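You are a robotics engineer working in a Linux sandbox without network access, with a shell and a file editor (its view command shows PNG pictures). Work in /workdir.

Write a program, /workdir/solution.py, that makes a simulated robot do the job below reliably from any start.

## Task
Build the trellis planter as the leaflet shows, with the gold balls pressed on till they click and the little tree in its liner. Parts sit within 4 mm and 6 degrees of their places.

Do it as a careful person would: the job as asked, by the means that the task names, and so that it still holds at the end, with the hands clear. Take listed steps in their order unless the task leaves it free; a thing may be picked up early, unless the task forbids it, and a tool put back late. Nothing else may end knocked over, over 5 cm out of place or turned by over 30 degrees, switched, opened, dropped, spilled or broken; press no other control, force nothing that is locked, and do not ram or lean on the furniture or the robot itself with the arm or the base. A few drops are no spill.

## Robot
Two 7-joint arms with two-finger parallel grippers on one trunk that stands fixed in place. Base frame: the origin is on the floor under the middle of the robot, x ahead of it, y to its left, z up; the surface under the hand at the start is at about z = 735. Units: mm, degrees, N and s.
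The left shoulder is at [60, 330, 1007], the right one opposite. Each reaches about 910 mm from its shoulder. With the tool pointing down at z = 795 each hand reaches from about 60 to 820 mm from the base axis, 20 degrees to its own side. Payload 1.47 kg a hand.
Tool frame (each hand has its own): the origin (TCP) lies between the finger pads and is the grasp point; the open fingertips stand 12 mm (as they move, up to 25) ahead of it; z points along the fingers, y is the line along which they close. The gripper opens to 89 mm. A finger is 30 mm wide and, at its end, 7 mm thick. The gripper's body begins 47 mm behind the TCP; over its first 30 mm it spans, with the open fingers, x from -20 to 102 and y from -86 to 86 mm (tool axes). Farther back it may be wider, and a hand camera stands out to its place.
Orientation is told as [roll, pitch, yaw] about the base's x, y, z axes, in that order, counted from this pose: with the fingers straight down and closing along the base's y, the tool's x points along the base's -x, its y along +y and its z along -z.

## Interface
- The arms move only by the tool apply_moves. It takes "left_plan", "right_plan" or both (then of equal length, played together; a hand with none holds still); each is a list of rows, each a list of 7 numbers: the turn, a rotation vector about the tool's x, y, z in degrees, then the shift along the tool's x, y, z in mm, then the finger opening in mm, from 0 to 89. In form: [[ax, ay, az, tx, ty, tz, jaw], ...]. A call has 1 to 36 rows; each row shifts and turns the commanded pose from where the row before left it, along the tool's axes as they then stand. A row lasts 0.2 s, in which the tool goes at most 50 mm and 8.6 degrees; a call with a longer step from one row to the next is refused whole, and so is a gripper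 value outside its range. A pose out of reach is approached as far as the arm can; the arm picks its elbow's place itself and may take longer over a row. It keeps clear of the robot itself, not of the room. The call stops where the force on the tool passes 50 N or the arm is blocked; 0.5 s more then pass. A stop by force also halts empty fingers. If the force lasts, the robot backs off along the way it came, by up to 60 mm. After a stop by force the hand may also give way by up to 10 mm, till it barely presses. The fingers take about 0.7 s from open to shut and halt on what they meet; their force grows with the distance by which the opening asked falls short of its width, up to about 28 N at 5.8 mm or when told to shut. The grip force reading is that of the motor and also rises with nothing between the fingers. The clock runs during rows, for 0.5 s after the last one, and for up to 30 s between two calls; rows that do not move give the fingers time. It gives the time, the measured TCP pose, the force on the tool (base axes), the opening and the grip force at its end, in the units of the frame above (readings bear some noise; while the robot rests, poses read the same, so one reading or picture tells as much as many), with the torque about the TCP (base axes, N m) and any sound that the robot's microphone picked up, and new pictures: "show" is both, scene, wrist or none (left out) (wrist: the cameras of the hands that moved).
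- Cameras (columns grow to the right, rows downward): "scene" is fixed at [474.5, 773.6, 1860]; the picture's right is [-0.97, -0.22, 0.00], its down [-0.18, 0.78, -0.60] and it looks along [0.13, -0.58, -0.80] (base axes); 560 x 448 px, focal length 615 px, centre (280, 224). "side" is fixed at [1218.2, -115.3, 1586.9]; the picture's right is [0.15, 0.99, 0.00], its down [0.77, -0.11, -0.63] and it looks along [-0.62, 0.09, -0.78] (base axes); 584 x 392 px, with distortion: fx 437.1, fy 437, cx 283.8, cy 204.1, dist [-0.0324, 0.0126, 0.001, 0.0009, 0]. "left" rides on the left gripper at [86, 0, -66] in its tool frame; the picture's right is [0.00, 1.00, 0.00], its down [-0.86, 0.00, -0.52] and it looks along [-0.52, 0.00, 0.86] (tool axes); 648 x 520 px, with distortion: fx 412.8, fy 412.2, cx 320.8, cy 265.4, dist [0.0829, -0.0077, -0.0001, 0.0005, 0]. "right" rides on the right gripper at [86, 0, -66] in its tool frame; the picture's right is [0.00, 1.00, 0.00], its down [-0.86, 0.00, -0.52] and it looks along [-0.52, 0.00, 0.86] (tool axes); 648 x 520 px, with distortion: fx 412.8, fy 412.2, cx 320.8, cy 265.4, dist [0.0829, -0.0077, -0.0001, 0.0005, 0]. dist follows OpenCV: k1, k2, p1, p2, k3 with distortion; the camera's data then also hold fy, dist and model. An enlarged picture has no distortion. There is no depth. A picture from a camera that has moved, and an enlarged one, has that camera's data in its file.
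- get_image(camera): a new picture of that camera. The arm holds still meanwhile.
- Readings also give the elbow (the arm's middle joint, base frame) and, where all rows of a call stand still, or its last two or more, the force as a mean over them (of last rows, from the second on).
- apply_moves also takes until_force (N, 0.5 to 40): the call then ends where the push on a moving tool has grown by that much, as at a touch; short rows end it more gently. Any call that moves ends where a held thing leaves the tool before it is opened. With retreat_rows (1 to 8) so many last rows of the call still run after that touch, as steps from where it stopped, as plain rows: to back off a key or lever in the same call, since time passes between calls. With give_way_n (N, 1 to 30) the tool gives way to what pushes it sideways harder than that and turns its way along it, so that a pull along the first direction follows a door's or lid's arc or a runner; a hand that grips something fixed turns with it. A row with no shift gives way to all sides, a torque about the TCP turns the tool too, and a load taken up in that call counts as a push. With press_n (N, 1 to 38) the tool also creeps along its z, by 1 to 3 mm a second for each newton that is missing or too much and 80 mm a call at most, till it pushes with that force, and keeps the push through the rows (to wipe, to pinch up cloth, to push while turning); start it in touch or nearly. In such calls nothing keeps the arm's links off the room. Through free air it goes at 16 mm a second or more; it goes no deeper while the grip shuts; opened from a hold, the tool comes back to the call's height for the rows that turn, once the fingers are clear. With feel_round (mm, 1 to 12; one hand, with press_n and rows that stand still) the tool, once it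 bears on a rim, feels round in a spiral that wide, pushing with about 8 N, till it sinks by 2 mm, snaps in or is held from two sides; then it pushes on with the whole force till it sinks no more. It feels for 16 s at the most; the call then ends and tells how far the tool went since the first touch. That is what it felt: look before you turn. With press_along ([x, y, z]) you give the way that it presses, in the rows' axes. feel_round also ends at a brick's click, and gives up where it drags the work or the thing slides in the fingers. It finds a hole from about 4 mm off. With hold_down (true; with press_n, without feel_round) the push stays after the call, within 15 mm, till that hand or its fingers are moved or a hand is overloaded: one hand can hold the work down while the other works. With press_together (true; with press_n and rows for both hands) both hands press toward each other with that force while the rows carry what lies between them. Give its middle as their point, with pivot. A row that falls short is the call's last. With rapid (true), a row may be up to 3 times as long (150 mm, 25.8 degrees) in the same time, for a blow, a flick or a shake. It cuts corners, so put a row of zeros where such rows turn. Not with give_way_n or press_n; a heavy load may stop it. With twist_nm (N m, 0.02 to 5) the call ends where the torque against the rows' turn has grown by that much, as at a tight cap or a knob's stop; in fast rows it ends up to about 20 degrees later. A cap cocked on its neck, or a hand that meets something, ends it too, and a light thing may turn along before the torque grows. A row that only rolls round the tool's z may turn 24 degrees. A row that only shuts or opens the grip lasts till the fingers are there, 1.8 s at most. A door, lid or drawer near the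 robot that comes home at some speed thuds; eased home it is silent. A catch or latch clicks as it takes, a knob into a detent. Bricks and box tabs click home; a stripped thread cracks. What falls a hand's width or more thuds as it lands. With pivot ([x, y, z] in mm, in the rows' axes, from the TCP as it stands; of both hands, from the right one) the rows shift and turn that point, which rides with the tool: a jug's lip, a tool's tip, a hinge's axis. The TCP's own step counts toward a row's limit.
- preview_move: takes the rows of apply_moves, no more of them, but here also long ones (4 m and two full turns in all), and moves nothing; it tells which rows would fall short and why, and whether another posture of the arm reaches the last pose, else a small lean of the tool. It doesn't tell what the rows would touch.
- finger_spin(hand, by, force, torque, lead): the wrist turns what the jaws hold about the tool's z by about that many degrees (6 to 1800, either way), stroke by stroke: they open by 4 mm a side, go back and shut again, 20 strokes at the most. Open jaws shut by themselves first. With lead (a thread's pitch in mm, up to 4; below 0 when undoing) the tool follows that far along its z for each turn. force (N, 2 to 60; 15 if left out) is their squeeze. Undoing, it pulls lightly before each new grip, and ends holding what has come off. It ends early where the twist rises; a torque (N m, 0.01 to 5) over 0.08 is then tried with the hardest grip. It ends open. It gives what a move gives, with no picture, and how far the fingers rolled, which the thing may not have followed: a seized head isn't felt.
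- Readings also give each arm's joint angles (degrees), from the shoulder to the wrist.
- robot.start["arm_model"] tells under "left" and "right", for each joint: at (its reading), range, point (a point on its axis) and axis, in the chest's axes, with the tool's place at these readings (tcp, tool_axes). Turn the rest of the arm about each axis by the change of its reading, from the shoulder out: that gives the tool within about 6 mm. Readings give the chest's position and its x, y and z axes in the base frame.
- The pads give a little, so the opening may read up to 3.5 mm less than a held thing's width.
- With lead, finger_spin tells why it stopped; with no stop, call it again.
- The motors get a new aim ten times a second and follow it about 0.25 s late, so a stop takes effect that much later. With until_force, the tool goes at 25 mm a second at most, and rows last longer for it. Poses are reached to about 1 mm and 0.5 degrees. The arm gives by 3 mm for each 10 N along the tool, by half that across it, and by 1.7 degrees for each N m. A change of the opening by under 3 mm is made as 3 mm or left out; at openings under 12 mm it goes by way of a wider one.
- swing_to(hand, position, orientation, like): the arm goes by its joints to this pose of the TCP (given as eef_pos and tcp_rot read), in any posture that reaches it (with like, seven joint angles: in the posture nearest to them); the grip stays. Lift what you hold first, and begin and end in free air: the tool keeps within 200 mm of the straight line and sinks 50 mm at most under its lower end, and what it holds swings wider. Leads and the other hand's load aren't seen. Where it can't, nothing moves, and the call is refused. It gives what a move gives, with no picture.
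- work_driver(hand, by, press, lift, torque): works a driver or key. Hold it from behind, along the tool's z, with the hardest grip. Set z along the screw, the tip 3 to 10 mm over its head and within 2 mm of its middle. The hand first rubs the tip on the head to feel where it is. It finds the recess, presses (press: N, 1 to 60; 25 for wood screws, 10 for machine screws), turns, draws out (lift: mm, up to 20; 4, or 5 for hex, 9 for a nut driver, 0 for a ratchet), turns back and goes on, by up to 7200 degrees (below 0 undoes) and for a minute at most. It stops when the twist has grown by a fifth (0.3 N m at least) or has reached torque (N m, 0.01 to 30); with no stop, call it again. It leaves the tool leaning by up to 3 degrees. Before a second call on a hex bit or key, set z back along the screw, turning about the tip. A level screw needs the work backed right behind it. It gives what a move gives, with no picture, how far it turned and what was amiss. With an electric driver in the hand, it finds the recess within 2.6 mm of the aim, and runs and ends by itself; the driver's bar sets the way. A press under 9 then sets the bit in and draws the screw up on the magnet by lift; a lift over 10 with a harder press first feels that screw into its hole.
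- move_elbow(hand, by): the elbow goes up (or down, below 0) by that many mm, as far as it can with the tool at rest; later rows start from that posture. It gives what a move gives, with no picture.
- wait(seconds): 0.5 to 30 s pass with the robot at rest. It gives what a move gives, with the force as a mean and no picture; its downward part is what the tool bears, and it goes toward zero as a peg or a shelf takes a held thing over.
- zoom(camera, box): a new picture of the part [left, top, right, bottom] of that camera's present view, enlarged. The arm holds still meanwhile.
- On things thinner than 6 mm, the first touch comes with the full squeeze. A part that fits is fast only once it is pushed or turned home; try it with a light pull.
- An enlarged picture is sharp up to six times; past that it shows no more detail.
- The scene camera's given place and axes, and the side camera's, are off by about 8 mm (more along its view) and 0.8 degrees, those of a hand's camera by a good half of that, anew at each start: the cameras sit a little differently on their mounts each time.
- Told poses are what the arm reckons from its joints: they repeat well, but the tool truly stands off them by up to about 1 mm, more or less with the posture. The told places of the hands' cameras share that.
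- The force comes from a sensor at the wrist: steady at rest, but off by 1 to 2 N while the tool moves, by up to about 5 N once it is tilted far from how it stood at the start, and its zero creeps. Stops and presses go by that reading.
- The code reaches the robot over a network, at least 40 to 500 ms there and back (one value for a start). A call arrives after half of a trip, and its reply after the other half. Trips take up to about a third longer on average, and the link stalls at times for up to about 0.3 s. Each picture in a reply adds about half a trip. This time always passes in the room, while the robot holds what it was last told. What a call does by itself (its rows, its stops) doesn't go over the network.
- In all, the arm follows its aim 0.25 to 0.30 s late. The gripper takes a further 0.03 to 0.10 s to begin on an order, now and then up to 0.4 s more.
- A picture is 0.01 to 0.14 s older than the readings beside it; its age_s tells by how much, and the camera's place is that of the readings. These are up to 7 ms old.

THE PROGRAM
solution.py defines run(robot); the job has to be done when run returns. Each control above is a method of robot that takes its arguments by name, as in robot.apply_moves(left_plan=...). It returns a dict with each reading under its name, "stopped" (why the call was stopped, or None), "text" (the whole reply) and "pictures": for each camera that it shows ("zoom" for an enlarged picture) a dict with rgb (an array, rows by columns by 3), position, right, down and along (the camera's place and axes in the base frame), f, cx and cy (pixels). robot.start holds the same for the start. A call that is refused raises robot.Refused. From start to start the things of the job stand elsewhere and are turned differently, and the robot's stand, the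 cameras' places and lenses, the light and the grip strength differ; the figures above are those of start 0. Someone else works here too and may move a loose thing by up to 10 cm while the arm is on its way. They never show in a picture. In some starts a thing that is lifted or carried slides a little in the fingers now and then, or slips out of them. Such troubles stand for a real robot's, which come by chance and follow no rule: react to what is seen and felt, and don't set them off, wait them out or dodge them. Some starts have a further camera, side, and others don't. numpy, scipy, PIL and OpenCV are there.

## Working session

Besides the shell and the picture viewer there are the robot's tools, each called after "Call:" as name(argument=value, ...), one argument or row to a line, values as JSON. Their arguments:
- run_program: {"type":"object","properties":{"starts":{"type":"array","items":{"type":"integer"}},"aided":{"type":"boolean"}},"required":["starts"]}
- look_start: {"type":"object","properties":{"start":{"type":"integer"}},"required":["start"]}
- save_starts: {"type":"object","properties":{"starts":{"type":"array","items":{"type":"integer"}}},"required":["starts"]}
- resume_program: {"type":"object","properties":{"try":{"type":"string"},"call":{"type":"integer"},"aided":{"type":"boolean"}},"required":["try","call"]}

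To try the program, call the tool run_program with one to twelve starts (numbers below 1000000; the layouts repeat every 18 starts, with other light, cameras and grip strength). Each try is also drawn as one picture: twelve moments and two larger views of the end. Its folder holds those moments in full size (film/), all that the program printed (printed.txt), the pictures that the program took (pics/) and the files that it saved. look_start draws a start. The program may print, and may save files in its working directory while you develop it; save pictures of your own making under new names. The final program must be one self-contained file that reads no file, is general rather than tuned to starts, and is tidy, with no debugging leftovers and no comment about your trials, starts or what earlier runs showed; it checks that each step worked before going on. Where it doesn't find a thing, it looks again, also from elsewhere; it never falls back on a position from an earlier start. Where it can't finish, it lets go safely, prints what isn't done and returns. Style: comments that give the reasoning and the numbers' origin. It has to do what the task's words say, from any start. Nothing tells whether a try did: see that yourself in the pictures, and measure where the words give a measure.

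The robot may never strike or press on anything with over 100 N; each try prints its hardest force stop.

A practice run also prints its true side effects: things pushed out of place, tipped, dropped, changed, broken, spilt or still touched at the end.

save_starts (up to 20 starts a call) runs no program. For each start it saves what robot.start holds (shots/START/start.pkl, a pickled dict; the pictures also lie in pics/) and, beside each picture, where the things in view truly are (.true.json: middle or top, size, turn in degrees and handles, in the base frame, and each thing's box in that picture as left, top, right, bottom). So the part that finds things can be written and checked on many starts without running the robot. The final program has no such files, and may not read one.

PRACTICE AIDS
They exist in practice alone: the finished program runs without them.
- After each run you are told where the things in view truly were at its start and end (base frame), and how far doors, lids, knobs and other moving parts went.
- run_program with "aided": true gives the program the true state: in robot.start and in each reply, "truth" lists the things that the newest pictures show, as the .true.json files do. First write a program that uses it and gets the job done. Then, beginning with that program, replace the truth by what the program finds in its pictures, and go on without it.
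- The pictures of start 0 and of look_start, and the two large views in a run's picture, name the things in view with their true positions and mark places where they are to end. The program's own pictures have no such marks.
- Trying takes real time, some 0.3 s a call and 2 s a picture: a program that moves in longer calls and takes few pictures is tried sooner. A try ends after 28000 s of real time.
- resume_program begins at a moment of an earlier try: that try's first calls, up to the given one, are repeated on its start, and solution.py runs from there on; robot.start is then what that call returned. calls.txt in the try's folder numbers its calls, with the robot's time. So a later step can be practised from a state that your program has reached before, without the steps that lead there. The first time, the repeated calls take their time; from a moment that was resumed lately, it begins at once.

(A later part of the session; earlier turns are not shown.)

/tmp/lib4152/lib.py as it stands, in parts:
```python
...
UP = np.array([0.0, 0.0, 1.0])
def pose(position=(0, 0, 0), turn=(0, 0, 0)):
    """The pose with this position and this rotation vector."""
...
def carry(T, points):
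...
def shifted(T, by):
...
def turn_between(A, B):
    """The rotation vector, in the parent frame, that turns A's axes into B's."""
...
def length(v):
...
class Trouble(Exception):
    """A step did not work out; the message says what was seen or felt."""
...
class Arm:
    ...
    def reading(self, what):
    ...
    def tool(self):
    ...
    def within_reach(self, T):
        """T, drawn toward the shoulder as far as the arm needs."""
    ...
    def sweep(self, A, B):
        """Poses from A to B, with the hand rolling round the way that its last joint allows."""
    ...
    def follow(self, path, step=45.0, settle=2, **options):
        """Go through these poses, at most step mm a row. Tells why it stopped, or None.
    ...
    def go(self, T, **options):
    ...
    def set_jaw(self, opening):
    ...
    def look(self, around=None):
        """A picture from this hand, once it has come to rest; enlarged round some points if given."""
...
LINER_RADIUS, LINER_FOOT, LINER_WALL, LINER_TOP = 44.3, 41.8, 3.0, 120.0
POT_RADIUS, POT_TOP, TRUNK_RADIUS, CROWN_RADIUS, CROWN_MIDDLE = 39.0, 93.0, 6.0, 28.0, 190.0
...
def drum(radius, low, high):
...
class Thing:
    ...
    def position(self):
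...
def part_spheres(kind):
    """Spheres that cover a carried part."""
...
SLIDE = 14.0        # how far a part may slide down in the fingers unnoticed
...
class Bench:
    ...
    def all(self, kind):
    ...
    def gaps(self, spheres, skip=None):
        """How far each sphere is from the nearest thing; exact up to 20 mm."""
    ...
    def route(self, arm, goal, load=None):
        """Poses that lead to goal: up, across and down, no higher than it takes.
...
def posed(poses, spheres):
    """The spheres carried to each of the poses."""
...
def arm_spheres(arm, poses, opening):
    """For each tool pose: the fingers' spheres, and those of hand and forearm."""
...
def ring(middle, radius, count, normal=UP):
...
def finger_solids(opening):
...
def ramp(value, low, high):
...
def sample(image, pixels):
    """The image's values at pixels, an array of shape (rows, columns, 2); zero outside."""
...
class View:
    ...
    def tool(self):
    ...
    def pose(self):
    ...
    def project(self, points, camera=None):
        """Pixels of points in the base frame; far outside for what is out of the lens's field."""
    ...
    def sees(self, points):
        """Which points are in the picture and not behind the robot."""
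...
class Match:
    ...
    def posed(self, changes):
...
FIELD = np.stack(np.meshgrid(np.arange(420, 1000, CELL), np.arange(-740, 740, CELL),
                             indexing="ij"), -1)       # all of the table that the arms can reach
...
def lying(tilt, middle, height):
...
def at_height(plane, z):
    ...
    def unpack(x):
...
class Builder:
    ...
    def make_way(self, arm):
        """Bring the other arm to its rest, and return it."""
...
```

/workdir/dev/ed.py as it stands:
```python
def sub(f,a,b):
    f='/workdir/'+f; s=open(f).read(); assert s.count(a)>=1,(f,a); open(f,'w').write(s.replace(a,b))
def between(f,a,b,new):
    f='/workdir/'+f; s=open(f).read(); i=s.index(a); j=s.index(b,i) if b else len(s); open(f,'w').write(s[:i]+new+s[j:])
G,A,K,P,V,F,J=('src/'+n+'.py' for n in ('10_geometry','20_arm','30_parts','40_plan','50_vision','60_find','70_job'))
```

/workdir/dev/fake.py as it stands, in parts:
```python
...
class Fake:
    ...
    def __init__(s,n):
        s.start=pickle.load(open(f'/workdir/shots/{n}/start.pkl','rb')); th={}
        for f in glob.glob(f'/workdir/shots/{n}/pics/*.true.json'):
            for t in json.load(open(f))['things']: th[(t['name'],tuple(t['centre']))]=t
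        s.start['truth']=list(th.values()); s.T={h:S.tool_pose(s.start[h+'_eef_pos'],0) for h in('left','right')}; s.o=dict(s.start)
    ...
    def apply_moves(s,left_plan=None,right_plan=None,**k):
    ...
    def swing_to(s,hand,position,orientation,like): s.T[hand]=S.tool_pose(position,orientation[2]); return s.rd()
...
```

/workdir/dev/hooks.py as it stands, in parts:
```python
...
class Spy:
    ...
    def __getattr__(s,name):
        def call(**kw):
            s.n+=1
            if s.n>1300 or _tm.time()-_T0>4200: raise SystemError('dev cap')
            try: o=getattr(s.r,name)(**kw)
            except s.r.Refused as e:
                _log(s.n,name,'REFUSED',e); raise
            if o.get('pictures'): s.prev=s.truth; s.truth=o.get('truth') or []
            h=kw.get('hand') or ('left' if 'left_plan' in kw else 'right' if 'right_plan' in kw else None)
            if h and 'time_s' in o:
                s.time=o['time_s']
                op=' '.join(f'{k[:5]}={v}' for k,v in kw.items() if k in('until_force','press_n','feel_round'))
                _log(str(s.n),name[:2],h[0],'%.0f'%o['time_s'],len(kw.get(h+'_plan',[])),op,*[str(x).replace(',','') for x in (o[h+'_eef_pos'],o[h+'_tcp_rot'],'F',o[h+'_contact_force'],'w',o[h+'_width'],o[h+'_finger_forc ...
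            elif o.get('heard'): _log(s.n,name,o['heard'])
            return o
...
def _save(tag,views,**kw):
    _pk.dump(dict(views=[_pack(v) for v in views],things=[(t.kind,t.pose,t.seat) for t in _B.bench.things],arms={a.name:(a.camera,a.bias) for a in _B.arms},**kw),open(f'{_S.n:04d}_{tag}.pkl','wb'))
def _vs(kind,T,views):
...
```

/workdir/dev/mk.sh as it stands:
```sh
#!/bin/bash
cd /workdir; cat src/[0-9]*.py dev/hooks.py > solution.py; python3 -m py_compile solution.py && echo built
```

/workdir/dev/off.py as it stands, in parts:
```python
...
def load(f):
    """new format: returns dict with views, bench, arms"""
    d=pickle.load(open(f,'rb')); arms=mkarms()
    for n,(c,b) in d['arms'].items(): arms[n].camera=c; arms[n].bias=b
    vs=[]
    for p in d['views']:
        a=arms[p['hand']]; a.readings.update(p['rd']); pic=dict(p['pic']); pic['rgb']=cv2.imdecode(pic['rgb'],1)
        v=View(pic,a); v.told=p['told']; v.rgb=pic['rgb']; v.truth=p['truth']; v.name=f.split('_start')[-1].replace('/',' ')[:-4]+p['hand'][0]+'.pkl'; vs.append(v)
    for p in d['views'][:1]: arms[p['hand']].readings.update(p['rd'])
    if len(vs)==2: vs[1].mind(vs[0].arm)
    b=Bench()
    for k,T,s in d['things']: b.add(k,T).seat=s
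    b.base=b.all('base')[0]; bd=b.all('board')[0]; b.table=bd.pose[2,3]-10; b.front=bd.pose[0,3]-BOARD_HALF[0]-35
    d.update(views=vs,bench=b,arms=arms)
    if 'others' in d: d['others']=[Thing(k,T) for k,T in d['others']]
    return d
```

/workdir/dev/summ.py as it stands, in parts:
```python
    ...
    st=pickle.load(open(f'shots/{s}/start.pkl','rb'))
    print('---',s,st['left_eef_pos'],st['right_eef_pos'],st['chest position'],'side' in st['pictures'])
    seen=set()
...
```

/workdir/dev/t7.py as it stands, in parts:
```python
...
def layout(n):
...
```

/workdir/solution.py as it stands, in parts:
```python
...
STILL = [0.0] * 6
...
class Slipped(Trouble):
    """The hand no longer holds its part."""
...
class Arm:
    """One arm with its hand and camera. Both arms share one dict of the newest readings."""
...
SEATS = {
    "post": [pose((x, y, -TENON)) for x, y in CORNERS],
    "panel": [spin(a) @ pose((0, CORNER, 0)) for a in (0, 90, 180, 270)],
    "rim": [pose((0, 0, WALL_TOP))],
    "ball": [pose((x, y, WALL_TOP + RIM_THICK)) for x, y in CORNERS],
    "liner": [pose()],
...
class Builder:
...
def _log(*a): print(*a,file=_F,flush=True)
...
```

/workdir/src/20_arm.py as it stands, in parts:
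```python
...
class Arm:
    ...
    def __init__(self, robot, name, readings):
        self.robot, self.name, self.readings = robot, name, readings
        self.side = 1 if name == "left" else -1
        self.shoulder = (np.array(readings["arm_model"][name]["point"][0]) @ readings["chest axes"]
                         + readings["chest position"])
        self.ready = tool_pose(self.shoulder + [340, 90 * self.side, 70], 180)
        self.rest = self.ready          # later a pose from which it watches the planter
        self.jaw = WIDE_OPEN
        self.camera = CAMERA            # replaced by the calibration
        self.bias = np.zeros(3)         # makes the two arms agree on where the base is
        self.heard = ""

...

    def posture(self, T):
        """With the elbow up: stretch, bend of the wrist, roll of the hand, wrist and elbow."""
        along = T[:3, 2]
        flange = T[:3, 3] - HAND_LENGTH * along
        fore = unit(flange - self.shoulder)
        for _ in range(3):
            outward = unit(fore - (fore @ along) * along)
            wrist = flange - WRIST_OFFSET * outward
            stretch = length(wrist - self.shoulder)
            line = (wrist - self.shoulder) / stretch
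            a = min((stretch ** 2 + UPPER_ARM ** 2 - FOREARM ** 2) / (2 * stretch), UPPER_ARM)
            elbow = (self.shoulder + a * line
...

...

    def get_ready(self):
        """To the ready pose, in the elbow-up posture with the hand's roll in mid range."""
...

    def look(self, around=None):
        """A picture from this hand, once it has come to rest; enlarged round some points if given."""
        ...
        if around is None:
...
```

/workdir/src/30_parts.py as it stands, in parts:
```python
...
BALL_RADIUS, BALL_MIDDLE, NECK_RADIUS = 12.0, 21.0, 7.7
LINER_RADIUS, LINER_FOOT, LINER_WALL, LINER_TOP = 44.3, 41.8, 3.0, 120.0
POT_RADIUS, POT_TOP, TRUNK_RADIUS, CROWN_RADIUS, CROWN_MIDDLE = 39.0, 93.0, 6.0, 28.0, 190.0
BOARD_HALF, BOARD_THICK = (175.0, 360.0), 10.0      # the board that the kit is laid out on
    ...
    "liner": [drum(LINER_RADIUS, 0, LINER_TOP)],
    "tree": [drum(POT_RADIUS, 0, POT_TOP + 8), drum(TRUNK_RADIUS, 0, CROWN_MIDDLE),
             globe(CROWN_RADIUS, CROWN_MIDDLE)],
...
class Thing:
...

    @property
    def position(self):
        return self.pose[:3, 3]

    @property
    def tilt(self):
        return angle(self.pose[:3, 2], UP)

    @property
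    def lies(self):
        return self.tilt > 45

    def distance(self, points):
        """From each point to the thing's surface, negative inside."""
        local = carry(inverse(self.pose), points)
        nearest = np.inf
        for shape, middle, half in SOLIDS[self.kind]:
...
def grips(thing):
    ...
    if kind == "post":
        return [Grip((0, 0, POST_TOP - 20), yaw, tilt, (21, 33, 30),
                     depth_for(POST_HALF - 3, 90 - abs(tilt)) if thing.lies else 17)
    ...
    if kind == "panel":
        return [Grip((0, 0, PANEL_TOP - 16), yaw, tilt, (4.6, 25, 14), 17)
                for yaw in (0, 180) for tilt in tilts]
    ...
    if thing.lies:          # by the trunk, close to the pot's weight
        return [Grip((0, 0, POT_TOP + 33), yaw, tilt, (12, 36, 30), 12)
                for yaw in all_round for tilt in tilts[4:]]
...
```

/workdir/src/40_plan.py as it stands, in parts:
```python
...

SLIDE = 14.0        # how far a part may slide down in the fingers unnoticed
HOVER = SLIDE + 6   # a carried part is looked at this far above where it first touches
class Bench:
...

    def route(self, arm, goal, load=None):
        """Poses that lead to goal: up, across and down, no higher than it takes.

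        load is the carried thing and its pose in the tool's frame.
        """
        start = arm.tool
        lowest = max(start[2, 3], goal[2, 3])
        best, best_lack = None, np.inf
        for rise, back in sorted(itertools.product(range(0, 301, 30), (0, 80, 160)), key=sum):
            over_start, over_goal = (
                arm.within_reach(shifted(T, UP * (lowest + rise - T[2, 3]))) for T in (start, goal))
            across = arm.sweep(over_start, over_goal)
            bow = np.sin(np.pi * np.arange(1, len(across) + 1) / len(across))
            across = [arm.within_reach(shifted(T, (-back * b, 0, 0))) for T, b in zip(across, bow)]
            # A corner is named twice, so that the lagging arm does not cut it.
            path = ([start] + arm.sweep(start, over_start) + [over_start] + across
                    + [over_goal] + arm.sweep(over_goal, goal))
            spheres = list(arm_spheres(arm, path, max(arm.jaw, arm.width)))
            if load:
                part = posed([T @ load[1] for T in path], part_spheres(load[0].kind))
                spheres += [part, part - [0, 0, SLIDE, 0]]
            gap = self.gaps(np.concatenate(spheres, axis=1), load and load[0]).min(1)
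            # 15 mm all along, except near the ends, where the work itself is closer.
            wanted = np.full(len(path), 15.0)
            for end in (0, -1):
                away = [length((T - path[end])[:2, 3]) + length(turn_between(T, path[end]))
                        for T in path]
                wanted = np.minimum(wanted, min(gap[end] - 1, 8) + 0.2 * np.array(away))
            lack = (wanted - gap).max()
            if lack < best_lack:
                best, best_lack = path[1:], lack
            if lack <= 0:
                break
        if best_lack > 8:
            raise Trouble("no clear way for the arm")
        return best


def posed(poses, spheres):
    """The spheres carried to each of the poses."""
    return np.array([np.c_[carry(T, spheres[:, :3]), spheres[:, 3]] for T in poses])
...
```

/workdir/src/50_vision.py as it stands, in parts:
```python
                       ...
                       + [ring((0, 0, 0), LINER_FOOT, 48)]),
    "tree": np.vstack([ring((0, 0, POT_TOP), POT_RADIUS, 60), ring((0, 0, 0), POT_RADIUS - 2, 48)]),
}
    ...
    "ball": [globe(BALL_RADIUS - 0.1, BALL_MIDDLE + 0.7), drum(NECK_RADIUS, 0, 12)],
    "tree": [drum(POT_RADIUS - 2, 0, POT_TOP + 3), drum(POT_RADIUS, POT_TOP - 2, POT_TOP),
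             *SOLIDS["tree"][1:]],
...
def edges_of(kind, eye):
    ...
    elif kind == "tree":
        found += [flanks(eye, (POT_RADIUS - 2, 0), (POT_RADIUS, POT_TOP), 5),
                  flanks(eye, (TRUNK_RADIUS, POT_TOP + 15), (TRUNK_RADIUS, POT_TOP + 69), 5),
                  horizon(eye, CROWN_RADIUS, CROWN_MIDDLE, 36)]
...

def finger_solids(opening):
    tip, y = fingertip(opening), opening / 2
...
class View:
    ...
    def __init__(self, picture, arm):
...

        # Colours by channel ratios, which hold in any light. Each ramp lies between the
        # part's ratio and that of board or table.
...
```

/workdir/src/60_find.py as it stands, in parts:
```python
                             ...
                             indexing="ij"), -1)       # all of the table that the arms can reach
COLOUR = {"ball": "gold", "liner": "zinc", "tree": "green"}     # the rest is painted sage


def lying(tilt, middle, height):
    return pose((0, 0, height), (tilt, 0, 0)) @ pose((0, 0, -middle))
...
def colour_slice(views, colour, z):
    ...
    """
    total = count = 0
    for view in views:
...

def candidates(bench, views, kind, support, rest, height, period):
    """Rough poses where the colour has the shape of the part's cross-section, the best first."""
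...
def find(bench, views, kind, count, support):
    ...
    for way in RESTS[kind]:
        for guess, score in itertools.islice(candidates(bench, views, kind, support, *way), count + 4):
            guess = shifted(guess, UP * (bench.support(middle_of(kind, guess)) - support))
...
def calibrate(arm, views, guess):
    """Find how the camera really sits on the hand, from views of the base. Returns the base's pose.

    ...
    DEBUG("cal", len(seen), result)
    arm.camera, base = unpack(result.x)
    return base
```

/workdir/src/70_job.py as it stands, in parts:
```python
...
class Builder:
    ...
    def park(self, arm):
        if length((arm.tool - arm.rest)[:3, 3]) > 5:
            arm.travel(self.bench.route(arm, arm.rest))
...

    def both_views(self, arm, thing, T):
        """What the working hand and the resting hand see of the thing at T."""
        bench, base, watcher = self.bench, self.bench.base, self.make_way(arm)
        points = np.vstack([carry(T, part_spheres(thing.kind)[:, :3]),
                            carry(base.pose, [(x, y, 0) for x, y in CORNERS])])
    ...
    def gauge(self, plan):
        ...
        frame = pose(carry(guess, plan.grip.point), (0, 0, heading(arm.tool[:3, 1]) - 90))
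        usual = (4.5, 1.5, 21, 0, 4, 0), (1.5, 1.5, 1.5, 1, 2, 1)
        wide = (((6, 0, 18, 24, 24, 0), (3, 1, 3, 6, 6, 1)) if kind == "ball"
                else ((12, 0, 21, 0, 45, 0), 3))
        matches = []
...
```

```bash
cd /workdir/dev; python3 - <<'E'
from ed import *
# tree sizes
sub(K,"LINER_RADIUS, LINER_FOOT, LINER_WALL, LINER_TOP = 44.3, 41.8, 3.0, 120.0","LINER_RADIUS, LINER_FOOT, LINER_FLOOR, LINER_TOP = 44.3, 41.8, 4.5, 120.0")
sub(K,"LINER_WALL","LINER_FLOOR")
sub(K,"= 39.0, 93.0, 6.0, 28.0, 190.0","= 38.8, 95.5, 6.0, 28.0, 190.0")
sub(K,"POT_TOP + 8","POT_TOP + 6")
sub(K,"POT_TOP + 33","POT_TOP + 31")
sub(V,"ring((0, 0, 0), POT_RADIUS - 2, 48)","ring((0, 0, 2), POT_RADIUS - 2, 48)")
sub(V,"drum(POT_RADIUS - 2, 0, POT_TOP + 3)","drum(POT_RADIUS - 2, 2, POT_TOP + 3)")
sub(V,"(POT_RADIUS - 2, 0)","(POT_RADIUS - 2, 2)")
sub(V,"POT_TOP + 69","POT_TOP + 66")
# deeper grips
sub(K,"POST_TOP - 20","POST_TOP - 24")
sub(K,"PANEL_TOP - 16","PANEL_TOP - 28")
sub(P,"SLIDE = 14.0 ","SLIDE = 18.0 ")
sub(J,"(4.5, 1.5, 21, 0, 4, 0)","(4.5, 1.5, 30, 0, 4, 0)")
sub(J,"(12, 0, 21, 0, 45, 0)","(12, 0, 30, 0, 45, 0)")
# colours
between(V,"        # Colours by channel ratios","    @property\n    def tool",'''        self.logs = np.log(cv2.GaussianBlur(rgb, (0, 0), 1.2) + 4)

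    def colour(self, name):
        """For each pixel: how surely it has that colour, and whether it is clear of the fingers.

        Channel ratios hold in any light. Each ramp lies between the part's and the board's or table's.
        """
        red, green, blue = (self.logs - self.arm.cast).transpose(2, 0, 1)
        if name == "gold":
            share = ramp(red - blue, 0.8, 1.1) * ramp(red - green, 0.05, 0.15)
        elif name == "zinc":
            share = ramp(red - blue, 0.3, 0.12) * ramp(green - blue, 0.22, 0.12) * ramp(green, 5.2, 4.8)
        else:
            share = ramp(green - red + 0.2 * (green - blue), 0.0, 0.08) * ramp(green - blue, 0.06, 0.14)
            share *= ramp(red - blue, 0.55, 0.4) if name == "sage" else 1
        clear = np.ones_like(share)
        for _, middle, half in self.fingers:
            corners = self.project(carry(self.tool, middle + half * BOX_CORNERS))
            cv2.fillConvexPoly(clear, cv2.convexHull(corners.astype(np.int32)), 0)
        return np.dstack([share * clear, clear])

''')
sub(V,"def finger_solids(","BOX_CORNERS = np.array(list(itertools.product((-1, 1), repeat=3)))\n\n\ndef finger_solids(")
between(F,"    total = count = 0","def candidates",'''    total = sum(sample(view.colour(colour), view.project(at_height(FIELD, z))) for view in views)
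    return (total[..., 0] / np.maximum(total[..., 1], 2)) ** 2


''')
sub(F,"count + 4)","count + 6)")
sub(F,"    arm.camera, base = unpack(result.x)\n",'''    arm.camera, base = unpack(result.x)
    paint = np.vstack([sample(view.logs, view.project(carry(base, marks / 2))[None])[0] for view, _ in seen])
    arm.cast = np.median(paint - paint[:, 1:2], axis=0) - SAGE
''')
sub(F,"def lying(","SAGE = np.array([-0.11, 0, -0.25])      # its usual log ratios to green\n\n\ndef lying(")
sub(F,"# the rest is painted sage\n\n\n","# the rest is painted sage\n")
sub(F,"Find how the camera really sits on the hand, from views of the base. Returns the base's pose.","Find the camera's true mount and its colour cast from views of the base. Returns the base's pose.")
sub(A,"        self.bias = np","        self.cast = np.zeros(3)         # the camera's colour cast, likewise\n        self.bias = np")
# route
between(P,"    def route(self","def posed(",'''    def route(self, arm, goal, load=None):
        """Poses that lead to goal, rising only where something is in the way.

        load is the carried thing and its pose in the tool's frame. It is kept low, so that
        it would not fall far. An empty hand crosses at the height of the higher end.
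        """
        start = arm.tool

        def gap(path):
            spheres = list(arm_spheres(arm, path, max(arm.jaw, arm.width)))
            if load:
                part = posed([T @ load[1] for T in path], part_spheres(load[0].kind))
                spheres += [part, part - [0, 0, SLIDE, 0]]
            return self.gaps(np.concatenate(spheres, axis=1), load and load[0]).min(1)

        at_ends = np.minimum(gap([start, goal]) - 1, 8)

        def lack(path):
            """15 mm are wanted all along, except near the ends, where the work itself is closer."""
            away = [[length((T - end)[:2, 3]) + length(turn_between(T, end)) for end in (start, goal)]
                    for T in path]
            return np.minimum(15, (at_ends + 0.2 * np.array(away)).min(1)) - gap(path)

        def raised(path, heights):
            return [arm.within_reach(shifted(T, UP * (z - T[2, 3]))) for T, z in zip(path, heights)]

        best, best_lack = None, np.inf
        straight = [start] + arm.sweep(start, goal)
        for back in (0, 80, 160):       # what is too tall to get over is passed on the near side
            bow = back * np.sin(np.linspace(0, np.pi, len(straight)))
            track = np.array([shifted(T, (-b, 0, 0)) for T, b in zip(straight, bow)])
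            heights = np.full(len(track), (min if load else max)(start[2, 3], goal[2, 3]))
            low = np.arange(len(track))
            while len(low) and heights[low[0]] < self.table + 520:
                low = low[lack(raised(track[low], heights[low])) > 0]
                heights[low] += 15
            heights[[0, -1]] = np.maximum(heights[[0, -1]], [start[2, 3], goal[2, 3]])
            # Up once and down once, each a step ahead of need, since the lagging arm cuts corners.
            heights = ndimage.maximum_filter1d(np.minimum(
                np.maximum.accumulate(heights), np.maximum.accumulate(heights[::-1])[::-1]), 3)
            stations = raised(track, heights)
            stations = [start, stations[0], *stations, stations[-1], goal]
            path = [T for A, B in zip(stations, stations[1:]) for T in arm.sweep(A, B)]
            if lack(path).max() < best_lack:
                best, best_lack = path, lack(path).max()
            if best_lack < 2:
                break
        if best_lack > 8:
            raise Trouble("no clear way for the arm")
        return best


''')
between(A,"    def get_ready(self","    def look(",'''    @property
    def wound_up(self):
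        """Whether the shoulder has flipped over, as it may when the elbow passes straight above it.

        The elbow is then just where it would be otherwise, but the first joint is near its end.
        """
        joints = self.reading("joint angles")
        return abs(joints[0]) > 100 or abs(joints[2]) > 100

    def get_ready(self):
        """Swing to the ready pose, with the elbow up and all joints in mid range."""
        self.readings.update(self.robot.swing_to(
            hand=self.name, position=(self.ready[:3, 3] - self.bias).tolist(),
            orientation=[0, 0, 180], like=[0, 10, 0, 90, 0, 80, 0]))

''')
sub(A,"self.shoulder + [340, 90 * self.side, 70]","self.shoulder + [500, 70 * self.side, 80]")
sub(J,'''    def both_views(''','''    def begin(self, arm):
        """Give this arm the table to itself, and a posture in which it reaches all of it."""
        self.make_way(arm)
        if arm.wound_up:
            if not arm.rests:
                arm.follow(self.bench.route(arm, arm.ready))
            arm.get_ready()

    def both_views(''')
sub(J,"        self.make_way(arm)\n        arm.jaw = plan","        self.begin(arm)\n        arm.jaw = plan")
sub(J,"        self.make_way(arm)\n        arm.set_jaw(0)","        self.begin(arm)\n        arm.set_jaw(0)")
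sub(J,"if length((arm.tool - arm.rest)[:3, 3]) > 5:","if not arm.rests:")
sub(A,'''    def posture(''','''    @property
    def rests(self):
        return length((self.tool - self.rest)[:3, 3]) < 5

    def posture(''')
sub('dev/hooks.py',"s.n>1300 or _tm.time()-_T0>4200","s.n>900 or _tm.time()-_T0>2400")
sub('dev/hooks.py',"(a.camera,a.bias)","(a.camera,a.bias,a.cast)")
sub('dev/off.py',"for n,(c,b) in d['arms'].items(): arms[n].camera=c; arms[n].bias=b","for n,(c,b,*k) in d['arms'].items(): arms[n].camera=c; arms[n].bias=b; arms[n].cast=k[0] if k else np.zeros(3)")
sub('dev/t12.py',"    out=[]\n","""    out=[]
    for a in d['arms'].values():
        pts=carry(b.base.pose,[(x,y,0) for x in (-25,25) for y in (-25,25)])
        p=np.vstack([sample(v.logs,v.project(pts)[None])[0] for v in d['views'] if v.arm is a and v.sees(pts).all()]); a.cast=np.median(p-p[:,1:2],0)-SAGE
""")
E
python3 t7.py 0 3 4 17 > /tmp/t7.txt & python3 t12.py ../runs/009_start*/006?_stock.pkl ../runs/008_start[2457]/006?_stock.pkl; wait; cat /tmp/t7.txt
```

```text
1/0068 tr 0.85; li 0.65; !ri 0.91; ba 0.91; ba 0.90; ba 0.89; ba 0.83 cpu 19
1/0068 tr 0.85; li 0.64; !ri 0.91; pa 0.69; ba 0.84; ba 0.83; ba 0.81; ba 0.79 cpu 19
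5/0068 tr 0.89; li 0.68; !ri 0.92; pa 0.70; ba 0.89; ba 0.87; ba 0.80; ba 0.80 cpu 17
3/0069 tr 0.71; li 0.70; !ri 0.93; ba 0.91; ba 0.90; ba 0.89; ba 0.86 cpu 18
6/0068 tr 0.89; li 0.69; !ri 0.88; pa 0.66; ba 0.83; ba 0.81; ba 0.80; ba 0.61 cpu 19
8/0068 tr 0.79; li 0.69; !ri 0.92; !ri 0.49; pa 0.69; pa 0.66; ba 0.82; ba 0.77; ba 0.76; ba 0.73 cpu 17
2/0068 tr 0.87; li 0.70; !ri 0.93; !ri 0.49; ba 0.90; ba 0.86; ba 0.81; ba 0.77 cpu 17
4/0068 tr 0.82; li 0.74; !ri 0.89; pa 0.69; pa 0.68; pa 0.65; pa 0.65; ba 0.87; ba 0.86; ba 0.86; ba 0.77 cpu 18
5/0068 tr 0.85; li 0.69; !ri 0.91; ba 0.88; ba 0.84; ba 0.83; ba 0.78 cpu 20
7/0068 tr 0.78; li 0.64; !ri 0.93; ba 0.87; ba 0.87; ba 0.84; ba 0.81; !ba 0.75; !ba 0.60 cpu 17
0: po r 0/0 2.0; po r 0/0 2.0; po r 0/0 2.0; po r 9/10 2.4; pa l 5/0 3.1n1; pa l 5/0 3.1n1; pa l 11/10 3.3n1; pa l 11/-10 5.8n1; ri r 19/20 9.4n9; ba l 0/0 4.5; ba l 0/0 4.5; ba r 0/0 4.6; ba l 29/30 7.6; li r 0/0 8.5; tr r 9/10 0.2; cpu 19
3: po r 0/0 2.0; po r 0/0 2.0; po r 0/0 2.0; po r 9/10 2.4; pa l 5/0 3.1n1; pa l 5/0 3.1n1; pa l 11/10 3.3n1; pa l 11/-10 5.8n1; ri r 19/20 9.4n9; ba l 0/0 4.5; ba l 0/0 4.5; ba l 0/0 4.9; ba r 9/10 5.4; li r 0/0 8.5; tr*>spot[ 714. -436.] r 32/60 7.8; tr r 9/10 0.2; cpu 24
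4: po r 0/0 2.0; po r 0/0 2.0; po r 0/0 2.0; po r 9/10 2.4; pa l 5/0 3.1n1; pa l 5/0 3.1n1; pa l 11/10 3.3n1; pa l 11/-10 5.8n1; ri r 19/20 9.4n9; ba l 0/0 4.5; ba r 0/0 4.6; ba l 9/-10 5.0; ba*>spot[527.4 453.3] l 18/60 13.2; ba l 0/0 4.9; li>spot[ 750. -170.] r 29/30 6.7; li r 0/0 8.5; tr r 9/10 0.2; cpu 21
17: po l 0/0 2.0; po r 0/0 2.0; po l 9/10 2.2; po r 9/10 2.2; pa l 5/0 3.1n1; pa l 5/0 3.1n1; pa l 5/0 3.1n1; pa l 11/10 4.9n1; ri l 14/15 8.4n9; ba l 0/0 4.5; ba l 0/0 4.5; ba l 0/0 4.5; ba l 29/30 7.3; li l 0/0 9.3; tr*>spot[ 714.  -337.5] r 32/60 8.0; tr r 19/20 0.7; cpu 18
```

```bash
cd /workdir/dev; python3 - <<'E'
from ed import *
sub(A,'''        self.readings.update(self.robot.swing_to(''','''        if self.tool[2, 3] < self.ready[2, 3] - 20:     # a swing may sag by 50 mm
            self.go(self.within_reach(shifted(self.tool, UP * (self.ready - self.tool)[2, 3])))
        self.readings.update(self.robot.swing_to(''')
import pickle
for n in range(20):
    try: s=pickle.load(open(f'/workdir/shots/{n}/start.pkl','rb')); print(n,s['left_eef_pos'],s['right_eef_pos'])
    except Exception as e: pass
E
ls ../shots; head -3 ../runs/009_start15/calls.txt; ls ../runs/009_start15 | grep -v pkl
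```

```text
0 [444.7, 127.3, 1036.3] [539.1, -247.8, 1003.4]
1 [539.6, 306.1, 1001.6] [425.1, -182.5, 1047.3]
2 [455.0, 662.3, 1053.9] [338.9, -617.7, 1090.9]
3 [433.0, 161.5, 1052.0] [405.5, -223.1, 1055.4]
4 [444.4, 674.1, 1036.9] [347.4, -608.7, 1084.3]
5 [325.0, 630.1, 1029.8] [432.9, -163.1, 1060.8]
6 [445.8, 121.7, 1053.3] [426.8, -292.4, 1064.7]
7 [373.6, 579.1, 1089.7] [451.9, -290.8, 1038.8]
8 [482.3, 625.8, 994.9] [518.1, -333.0, 1009.5]
9 [423.2, 188.2, 1085.4] [331.9, -623.7, 1087.4]
10 [329.6, 626.4, 1035.0] [434.7, -159.7, 1063.0]
11 [451.8, 100.2, 1027.2] [413.4, -208.0, 1071.9]
12 [449.0, 233.3, 1081.1] [429.9, -173.0, 1043.3]
13 [550.0, 222.4, 996.1] [582.4, -266.9, 1001.7]
14 [453.6, 663.6, 1079.6] [421.9, -190.1, 1073.9]
15 [486.7, 620.2, 1003.2] [457.8, -331.2, 1031.5]
16 [353.5, 602.2, 1044.9] [436.7, -152.3, 1032.3]
17 [329.7, 625.3, 1094.7] [437.2, -152.0, 1017.9]
0
1
10
11
12
13
14
15
16
17
2
3
4
5
6
7
8
9
1 3.9 s swing_to
2 7.5 s swing_to
3 10.0 s apply_moves
calls.txt
film
film.png
log.txt
pics
printed.txt
solution.py
```

Call:
save_starts(
  starts=[18,21],
)

```text
shots/18: start.pkl, pics/000_scene.true.json, pics/000_right.true.json, pics/000_left.true.json, pics/000_side.true.json
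shots/21: start.pkl, pics/000_scene.true.json, pics/000_right.true.json, pics/000_left.true.json, pics/000_side.true.json
```

```bash
cd /workdir/dev; python3 - <<'E'
import pickle
for n in (18,21):
    s=pickle.load(open(f'/workdir/shots/{n}/start.pkl','rb')); print(n,s['left_eef_pos'],s['right_eef_pos'])
from t7 import *
for n in range(18):
    b=layout(n); print(n,b.base.position[1],[ (t.kind[:2]+'*'*t.lies,int(t.position[0]),int(t.position[1])) for k in ('tree','liner','ball') for t in b.all(k)])
for n in (18,21):
    b=layout(n); print(n,b.base.position[1],[ (t.kind[:2]+'*'*t.lies,int(t.position[0]),int(t.position[1])) for k in ('tree','liner','ball') for t in b.all(k)])
E
```

```text
18 [466.0, 648.7, 1026.6] [390.3, -249.1, 1097.1]
21 [461.5, 654.6, 1001.2] [392.4, -246.0, 1097.1]
0 -10.0 [('tr', 760, -327), ('li', 660, -194), ('ba', 523, 337), ('ba', 533, 143), ('ba', 681, 132), ('ba', 828, 94)]
1 90.0 [('tr', 667, -64), ('li', 792, -85), ('ba', 680, 218), ('ba', 720, 273), ('ba', 663, 266), ('ba', 764, 231)]
2 -10.0 [('tr', 648, -339), ('li', 705, -164), ('ba', 739, 135), ('ba', 584, 233), ('ba', 525, 213), ('ba', 585, 109)]
3 -10.0 [('tr*', 718, -385), ('li', 672, -185), ('ba', 647, 189), ('ba', 582, 184), ('ba', 697, 118), ('ba', 608, 129)]
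4 -10.0 [('tr', 693, -364), ('li', 834, -167), ('ba', 596, 114), ('ba*', 542, 439), ('ba', 521, 140), ('ba', 670, 133)]
5 90.0 [('tr', 640, -136), ('li', 814, -130), ('ba', 640, 241), ('ba', 578, 368), ('ba', 655, 287), ('ba', 526, 205)]
6 -110.0 [('tr', 779, -430), ('li', 697, -266), ('ba', 682, 51), ('ba*', 629, 341), ('ba', 771, 9), ('ba', 601, 1)]
7 -10.0 [('tr', 735, -342), ('li', 701, -160), ('ba', 729, 101), ('ba', 682, 116), ('ba', 847, 177), ('ba', 625, 146)]
8 -60.0 [('tr', 743, -411), ('li', 685, -244), ('ba*', 632, 382), ('ba', 574, 179), ('ba', 541, 309), ('ba', 774, 309)]
9 -10.0 [('tr', 685, -317), ('li', 750, -159), ('ba', 662, 169), ('ba', 731, 121), ('ba', 528, 97), ('ba', 806, 100)]
10 90.0 [('tr', 794, -154), ('li', 666, -101), ('ba', 606, 459), ('ba', 632, 279), ('ba', 729, 233), ('ba', 521, -20)]
11 -10.0 [('tr', 644, -338), ('li', 801, -266), ('ba', 544, 341), ('ba', 618, 190), ('ba', 594, 94), ('ba', 743, 140)]
12 90.0 [('tr', 684, -240), ('li', 738, -62), ('ba', 585, 386), ('ba', 566, 195), ('ba', 709, 258), ('ba', 607, -55)]
13 -10.0 [('tr', 652, -350), ('li', 797, -269), ('ba', 524, 341), ('ba*', 604, 352), ('ba', 598, 182), ('ba', 663, 168)]
14 -10.0 [('tr', 690, -342), ('li', 734, -160), ('ba', 709, 154), ('ba', 835, 227), ('ba*', 612, 428), ('ba', 573, 347)]
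15 -60.0 [('tr', 723, -393), ('li', 707, -210), ('ba*', 556, 369), ('ba', 589, 90), ('ba', 664, 75), ('ba', 512, 138)]
16 40.0 [('tr', 643, -285), ('li', 788, -152), ('ba', 615, 176), ('ba', 730, 200), ('ba', 534, 141), ('ba', 588, 280)]
17 90.0 [('tr*', 721, -287), ('li', 671, -56), ('ba', 683, 219), ('ba', 630, 225), ('ba', 849, 445), ('ba', 660, 270)]
18 -10.0 [('tr', 760, -327), ('li', 660, -194), ('ba', 523, 337), ('ba', 533, 143), ('ba', 681, 132), ('ba', 828, 94)]
21 -10.0 [('tr*', 718, -385), ('li', 672, -185), ('ba', 647, 189), ('ba', 582, 184), ('ba', 697, 118), ('ba', 608, 129)]
```

```bash
cd /workdir/dev; cat > drops.py <<'E'

# practice: let go of chosen parts on their way
_TREES=[(760,-327),(667,-64),(648,-339),(718,-385),(693,-364),(640,-136),(779,-430),(735,-342),(743,-411),(685,-317),(794,-154),(644,-338),(684,-240),(652,-350),(690,-342),(723,-393),(643,-285),(721,-287)]
_LINERS=[(660,-194),(792,-85),(705,-164),(672,-185),(834,-167),(814,-130),(697,-266),(701,-160),(685,-244),(750,-159),(666,-101),(801,-266),(738,-62),(797,-269),(734,-160),(707,-210),(788,-152),(671,-56)]
_D=dict(left=None,moves={},plan={})
_prep=Builder.prepare
def _prepare(s):
    _prep(s); t,l=s.bench.all('tree')[0].position[:2],s.bench.all('liner')[0].position[:2]
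    n=int(np.argmin([length(t-a)+length(l-b) for a,b in zip(_TREES,_LINERS)])); _D['plan']=DROPS.get(n,{}); _log('LAYOUT',n,_D['plan'])
    _D['rng']=np.random.default_rng(int(abs(s.robot.start['left_eef_pos'][0])*10))
Builder.prepare=_prepare
_mv=Builder.move
def _move(s,plan):
    k=plan.thing.kind; _D['left']=None
    if plan.entry and plan.thing.tilt<20:
        i=_D['moves'][k]=_D['moves'].get(k,-1)+1
        if i in _D['plan'].get(k,()): _D['left']=int(_D['rng'].integers(4,38))
    try: _mv(s,plan)
    finally: _D['left']=None
Builder.move=_move
_pl=Arm.play
def _play(s,rows,**o):
    if _D['left'] is not None and _B.carrying and _B.carrying.arm is s:
        if _D['left']<len(rows):
            n=_D['left']; _D['left']=None; _log('DROP')
            s.readings.update(s.robot.apply_moves(**{s.name+'_plan':[[*r,0 if i<n else min(s.width+8,89)] for i,r in enumerate((rows+[STILL]*4)[:n+4])]}))
            _pl(s,[STILL]); raise Slipped('practice drop')
        _D['left']-=len(rows)
    return _pl(s,rows,**o)
Arm.play=_play
_adv=Builder.advance
class _Skip(Exception): pass
def _advance(s,kind):
    try: _adv(s,kind)
    except Trouble as e:
        if _D['plan'] and SKIP and ('no loose' in str(e) or 'neither' in str(e)): _log('SKIP',e); raise _Skip()
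        raise
Builder.advance=_advance
_fa=Builder.fit_all
def _fit(s,kind):
    ks=list(SEATS)
    if _D['plan'] and ks.index(kind)>max(map(ks.index,_D['plan'])): return
    try: _fa(s,kind)
    except _Skip:
        if kind in('post','rim'): raise Trouble('skip')
Builder.fit_all=_fit
E
cat mk.sh; ./mk.sh; cat drops.py >> ../solution.py; cat >> ../solution.py <<'E'
SKIP=True
DROPS={0:{'post':(0,1,3,5)},2:{'post':(1,2,4,6)},7:{'panel':(0,2,3)},9:{'panel':(1,3),'rim':(0,)},10:{'panel':(0,1,3),'rim':(0,)},12:{'panel':(2,3),'rim':(0,)},
 14:{'ball':(0,1,2),'liner':(0,),'tree':(0,)},16:{'ball':(0,2,3),'liner':(0,),'tree':(0,)},5:{'liner':(0,1),'tree':(0,1)}}
E
cd ..; python3 -c "import ast;ast.parse(open('solution.py').read())"
```

```text
#!/bin/bash
cd /workdir; cat src/[0-9]*.py dev/hooks.py > solution.py; python3 -m py_compile solution.py && echo built
built
```

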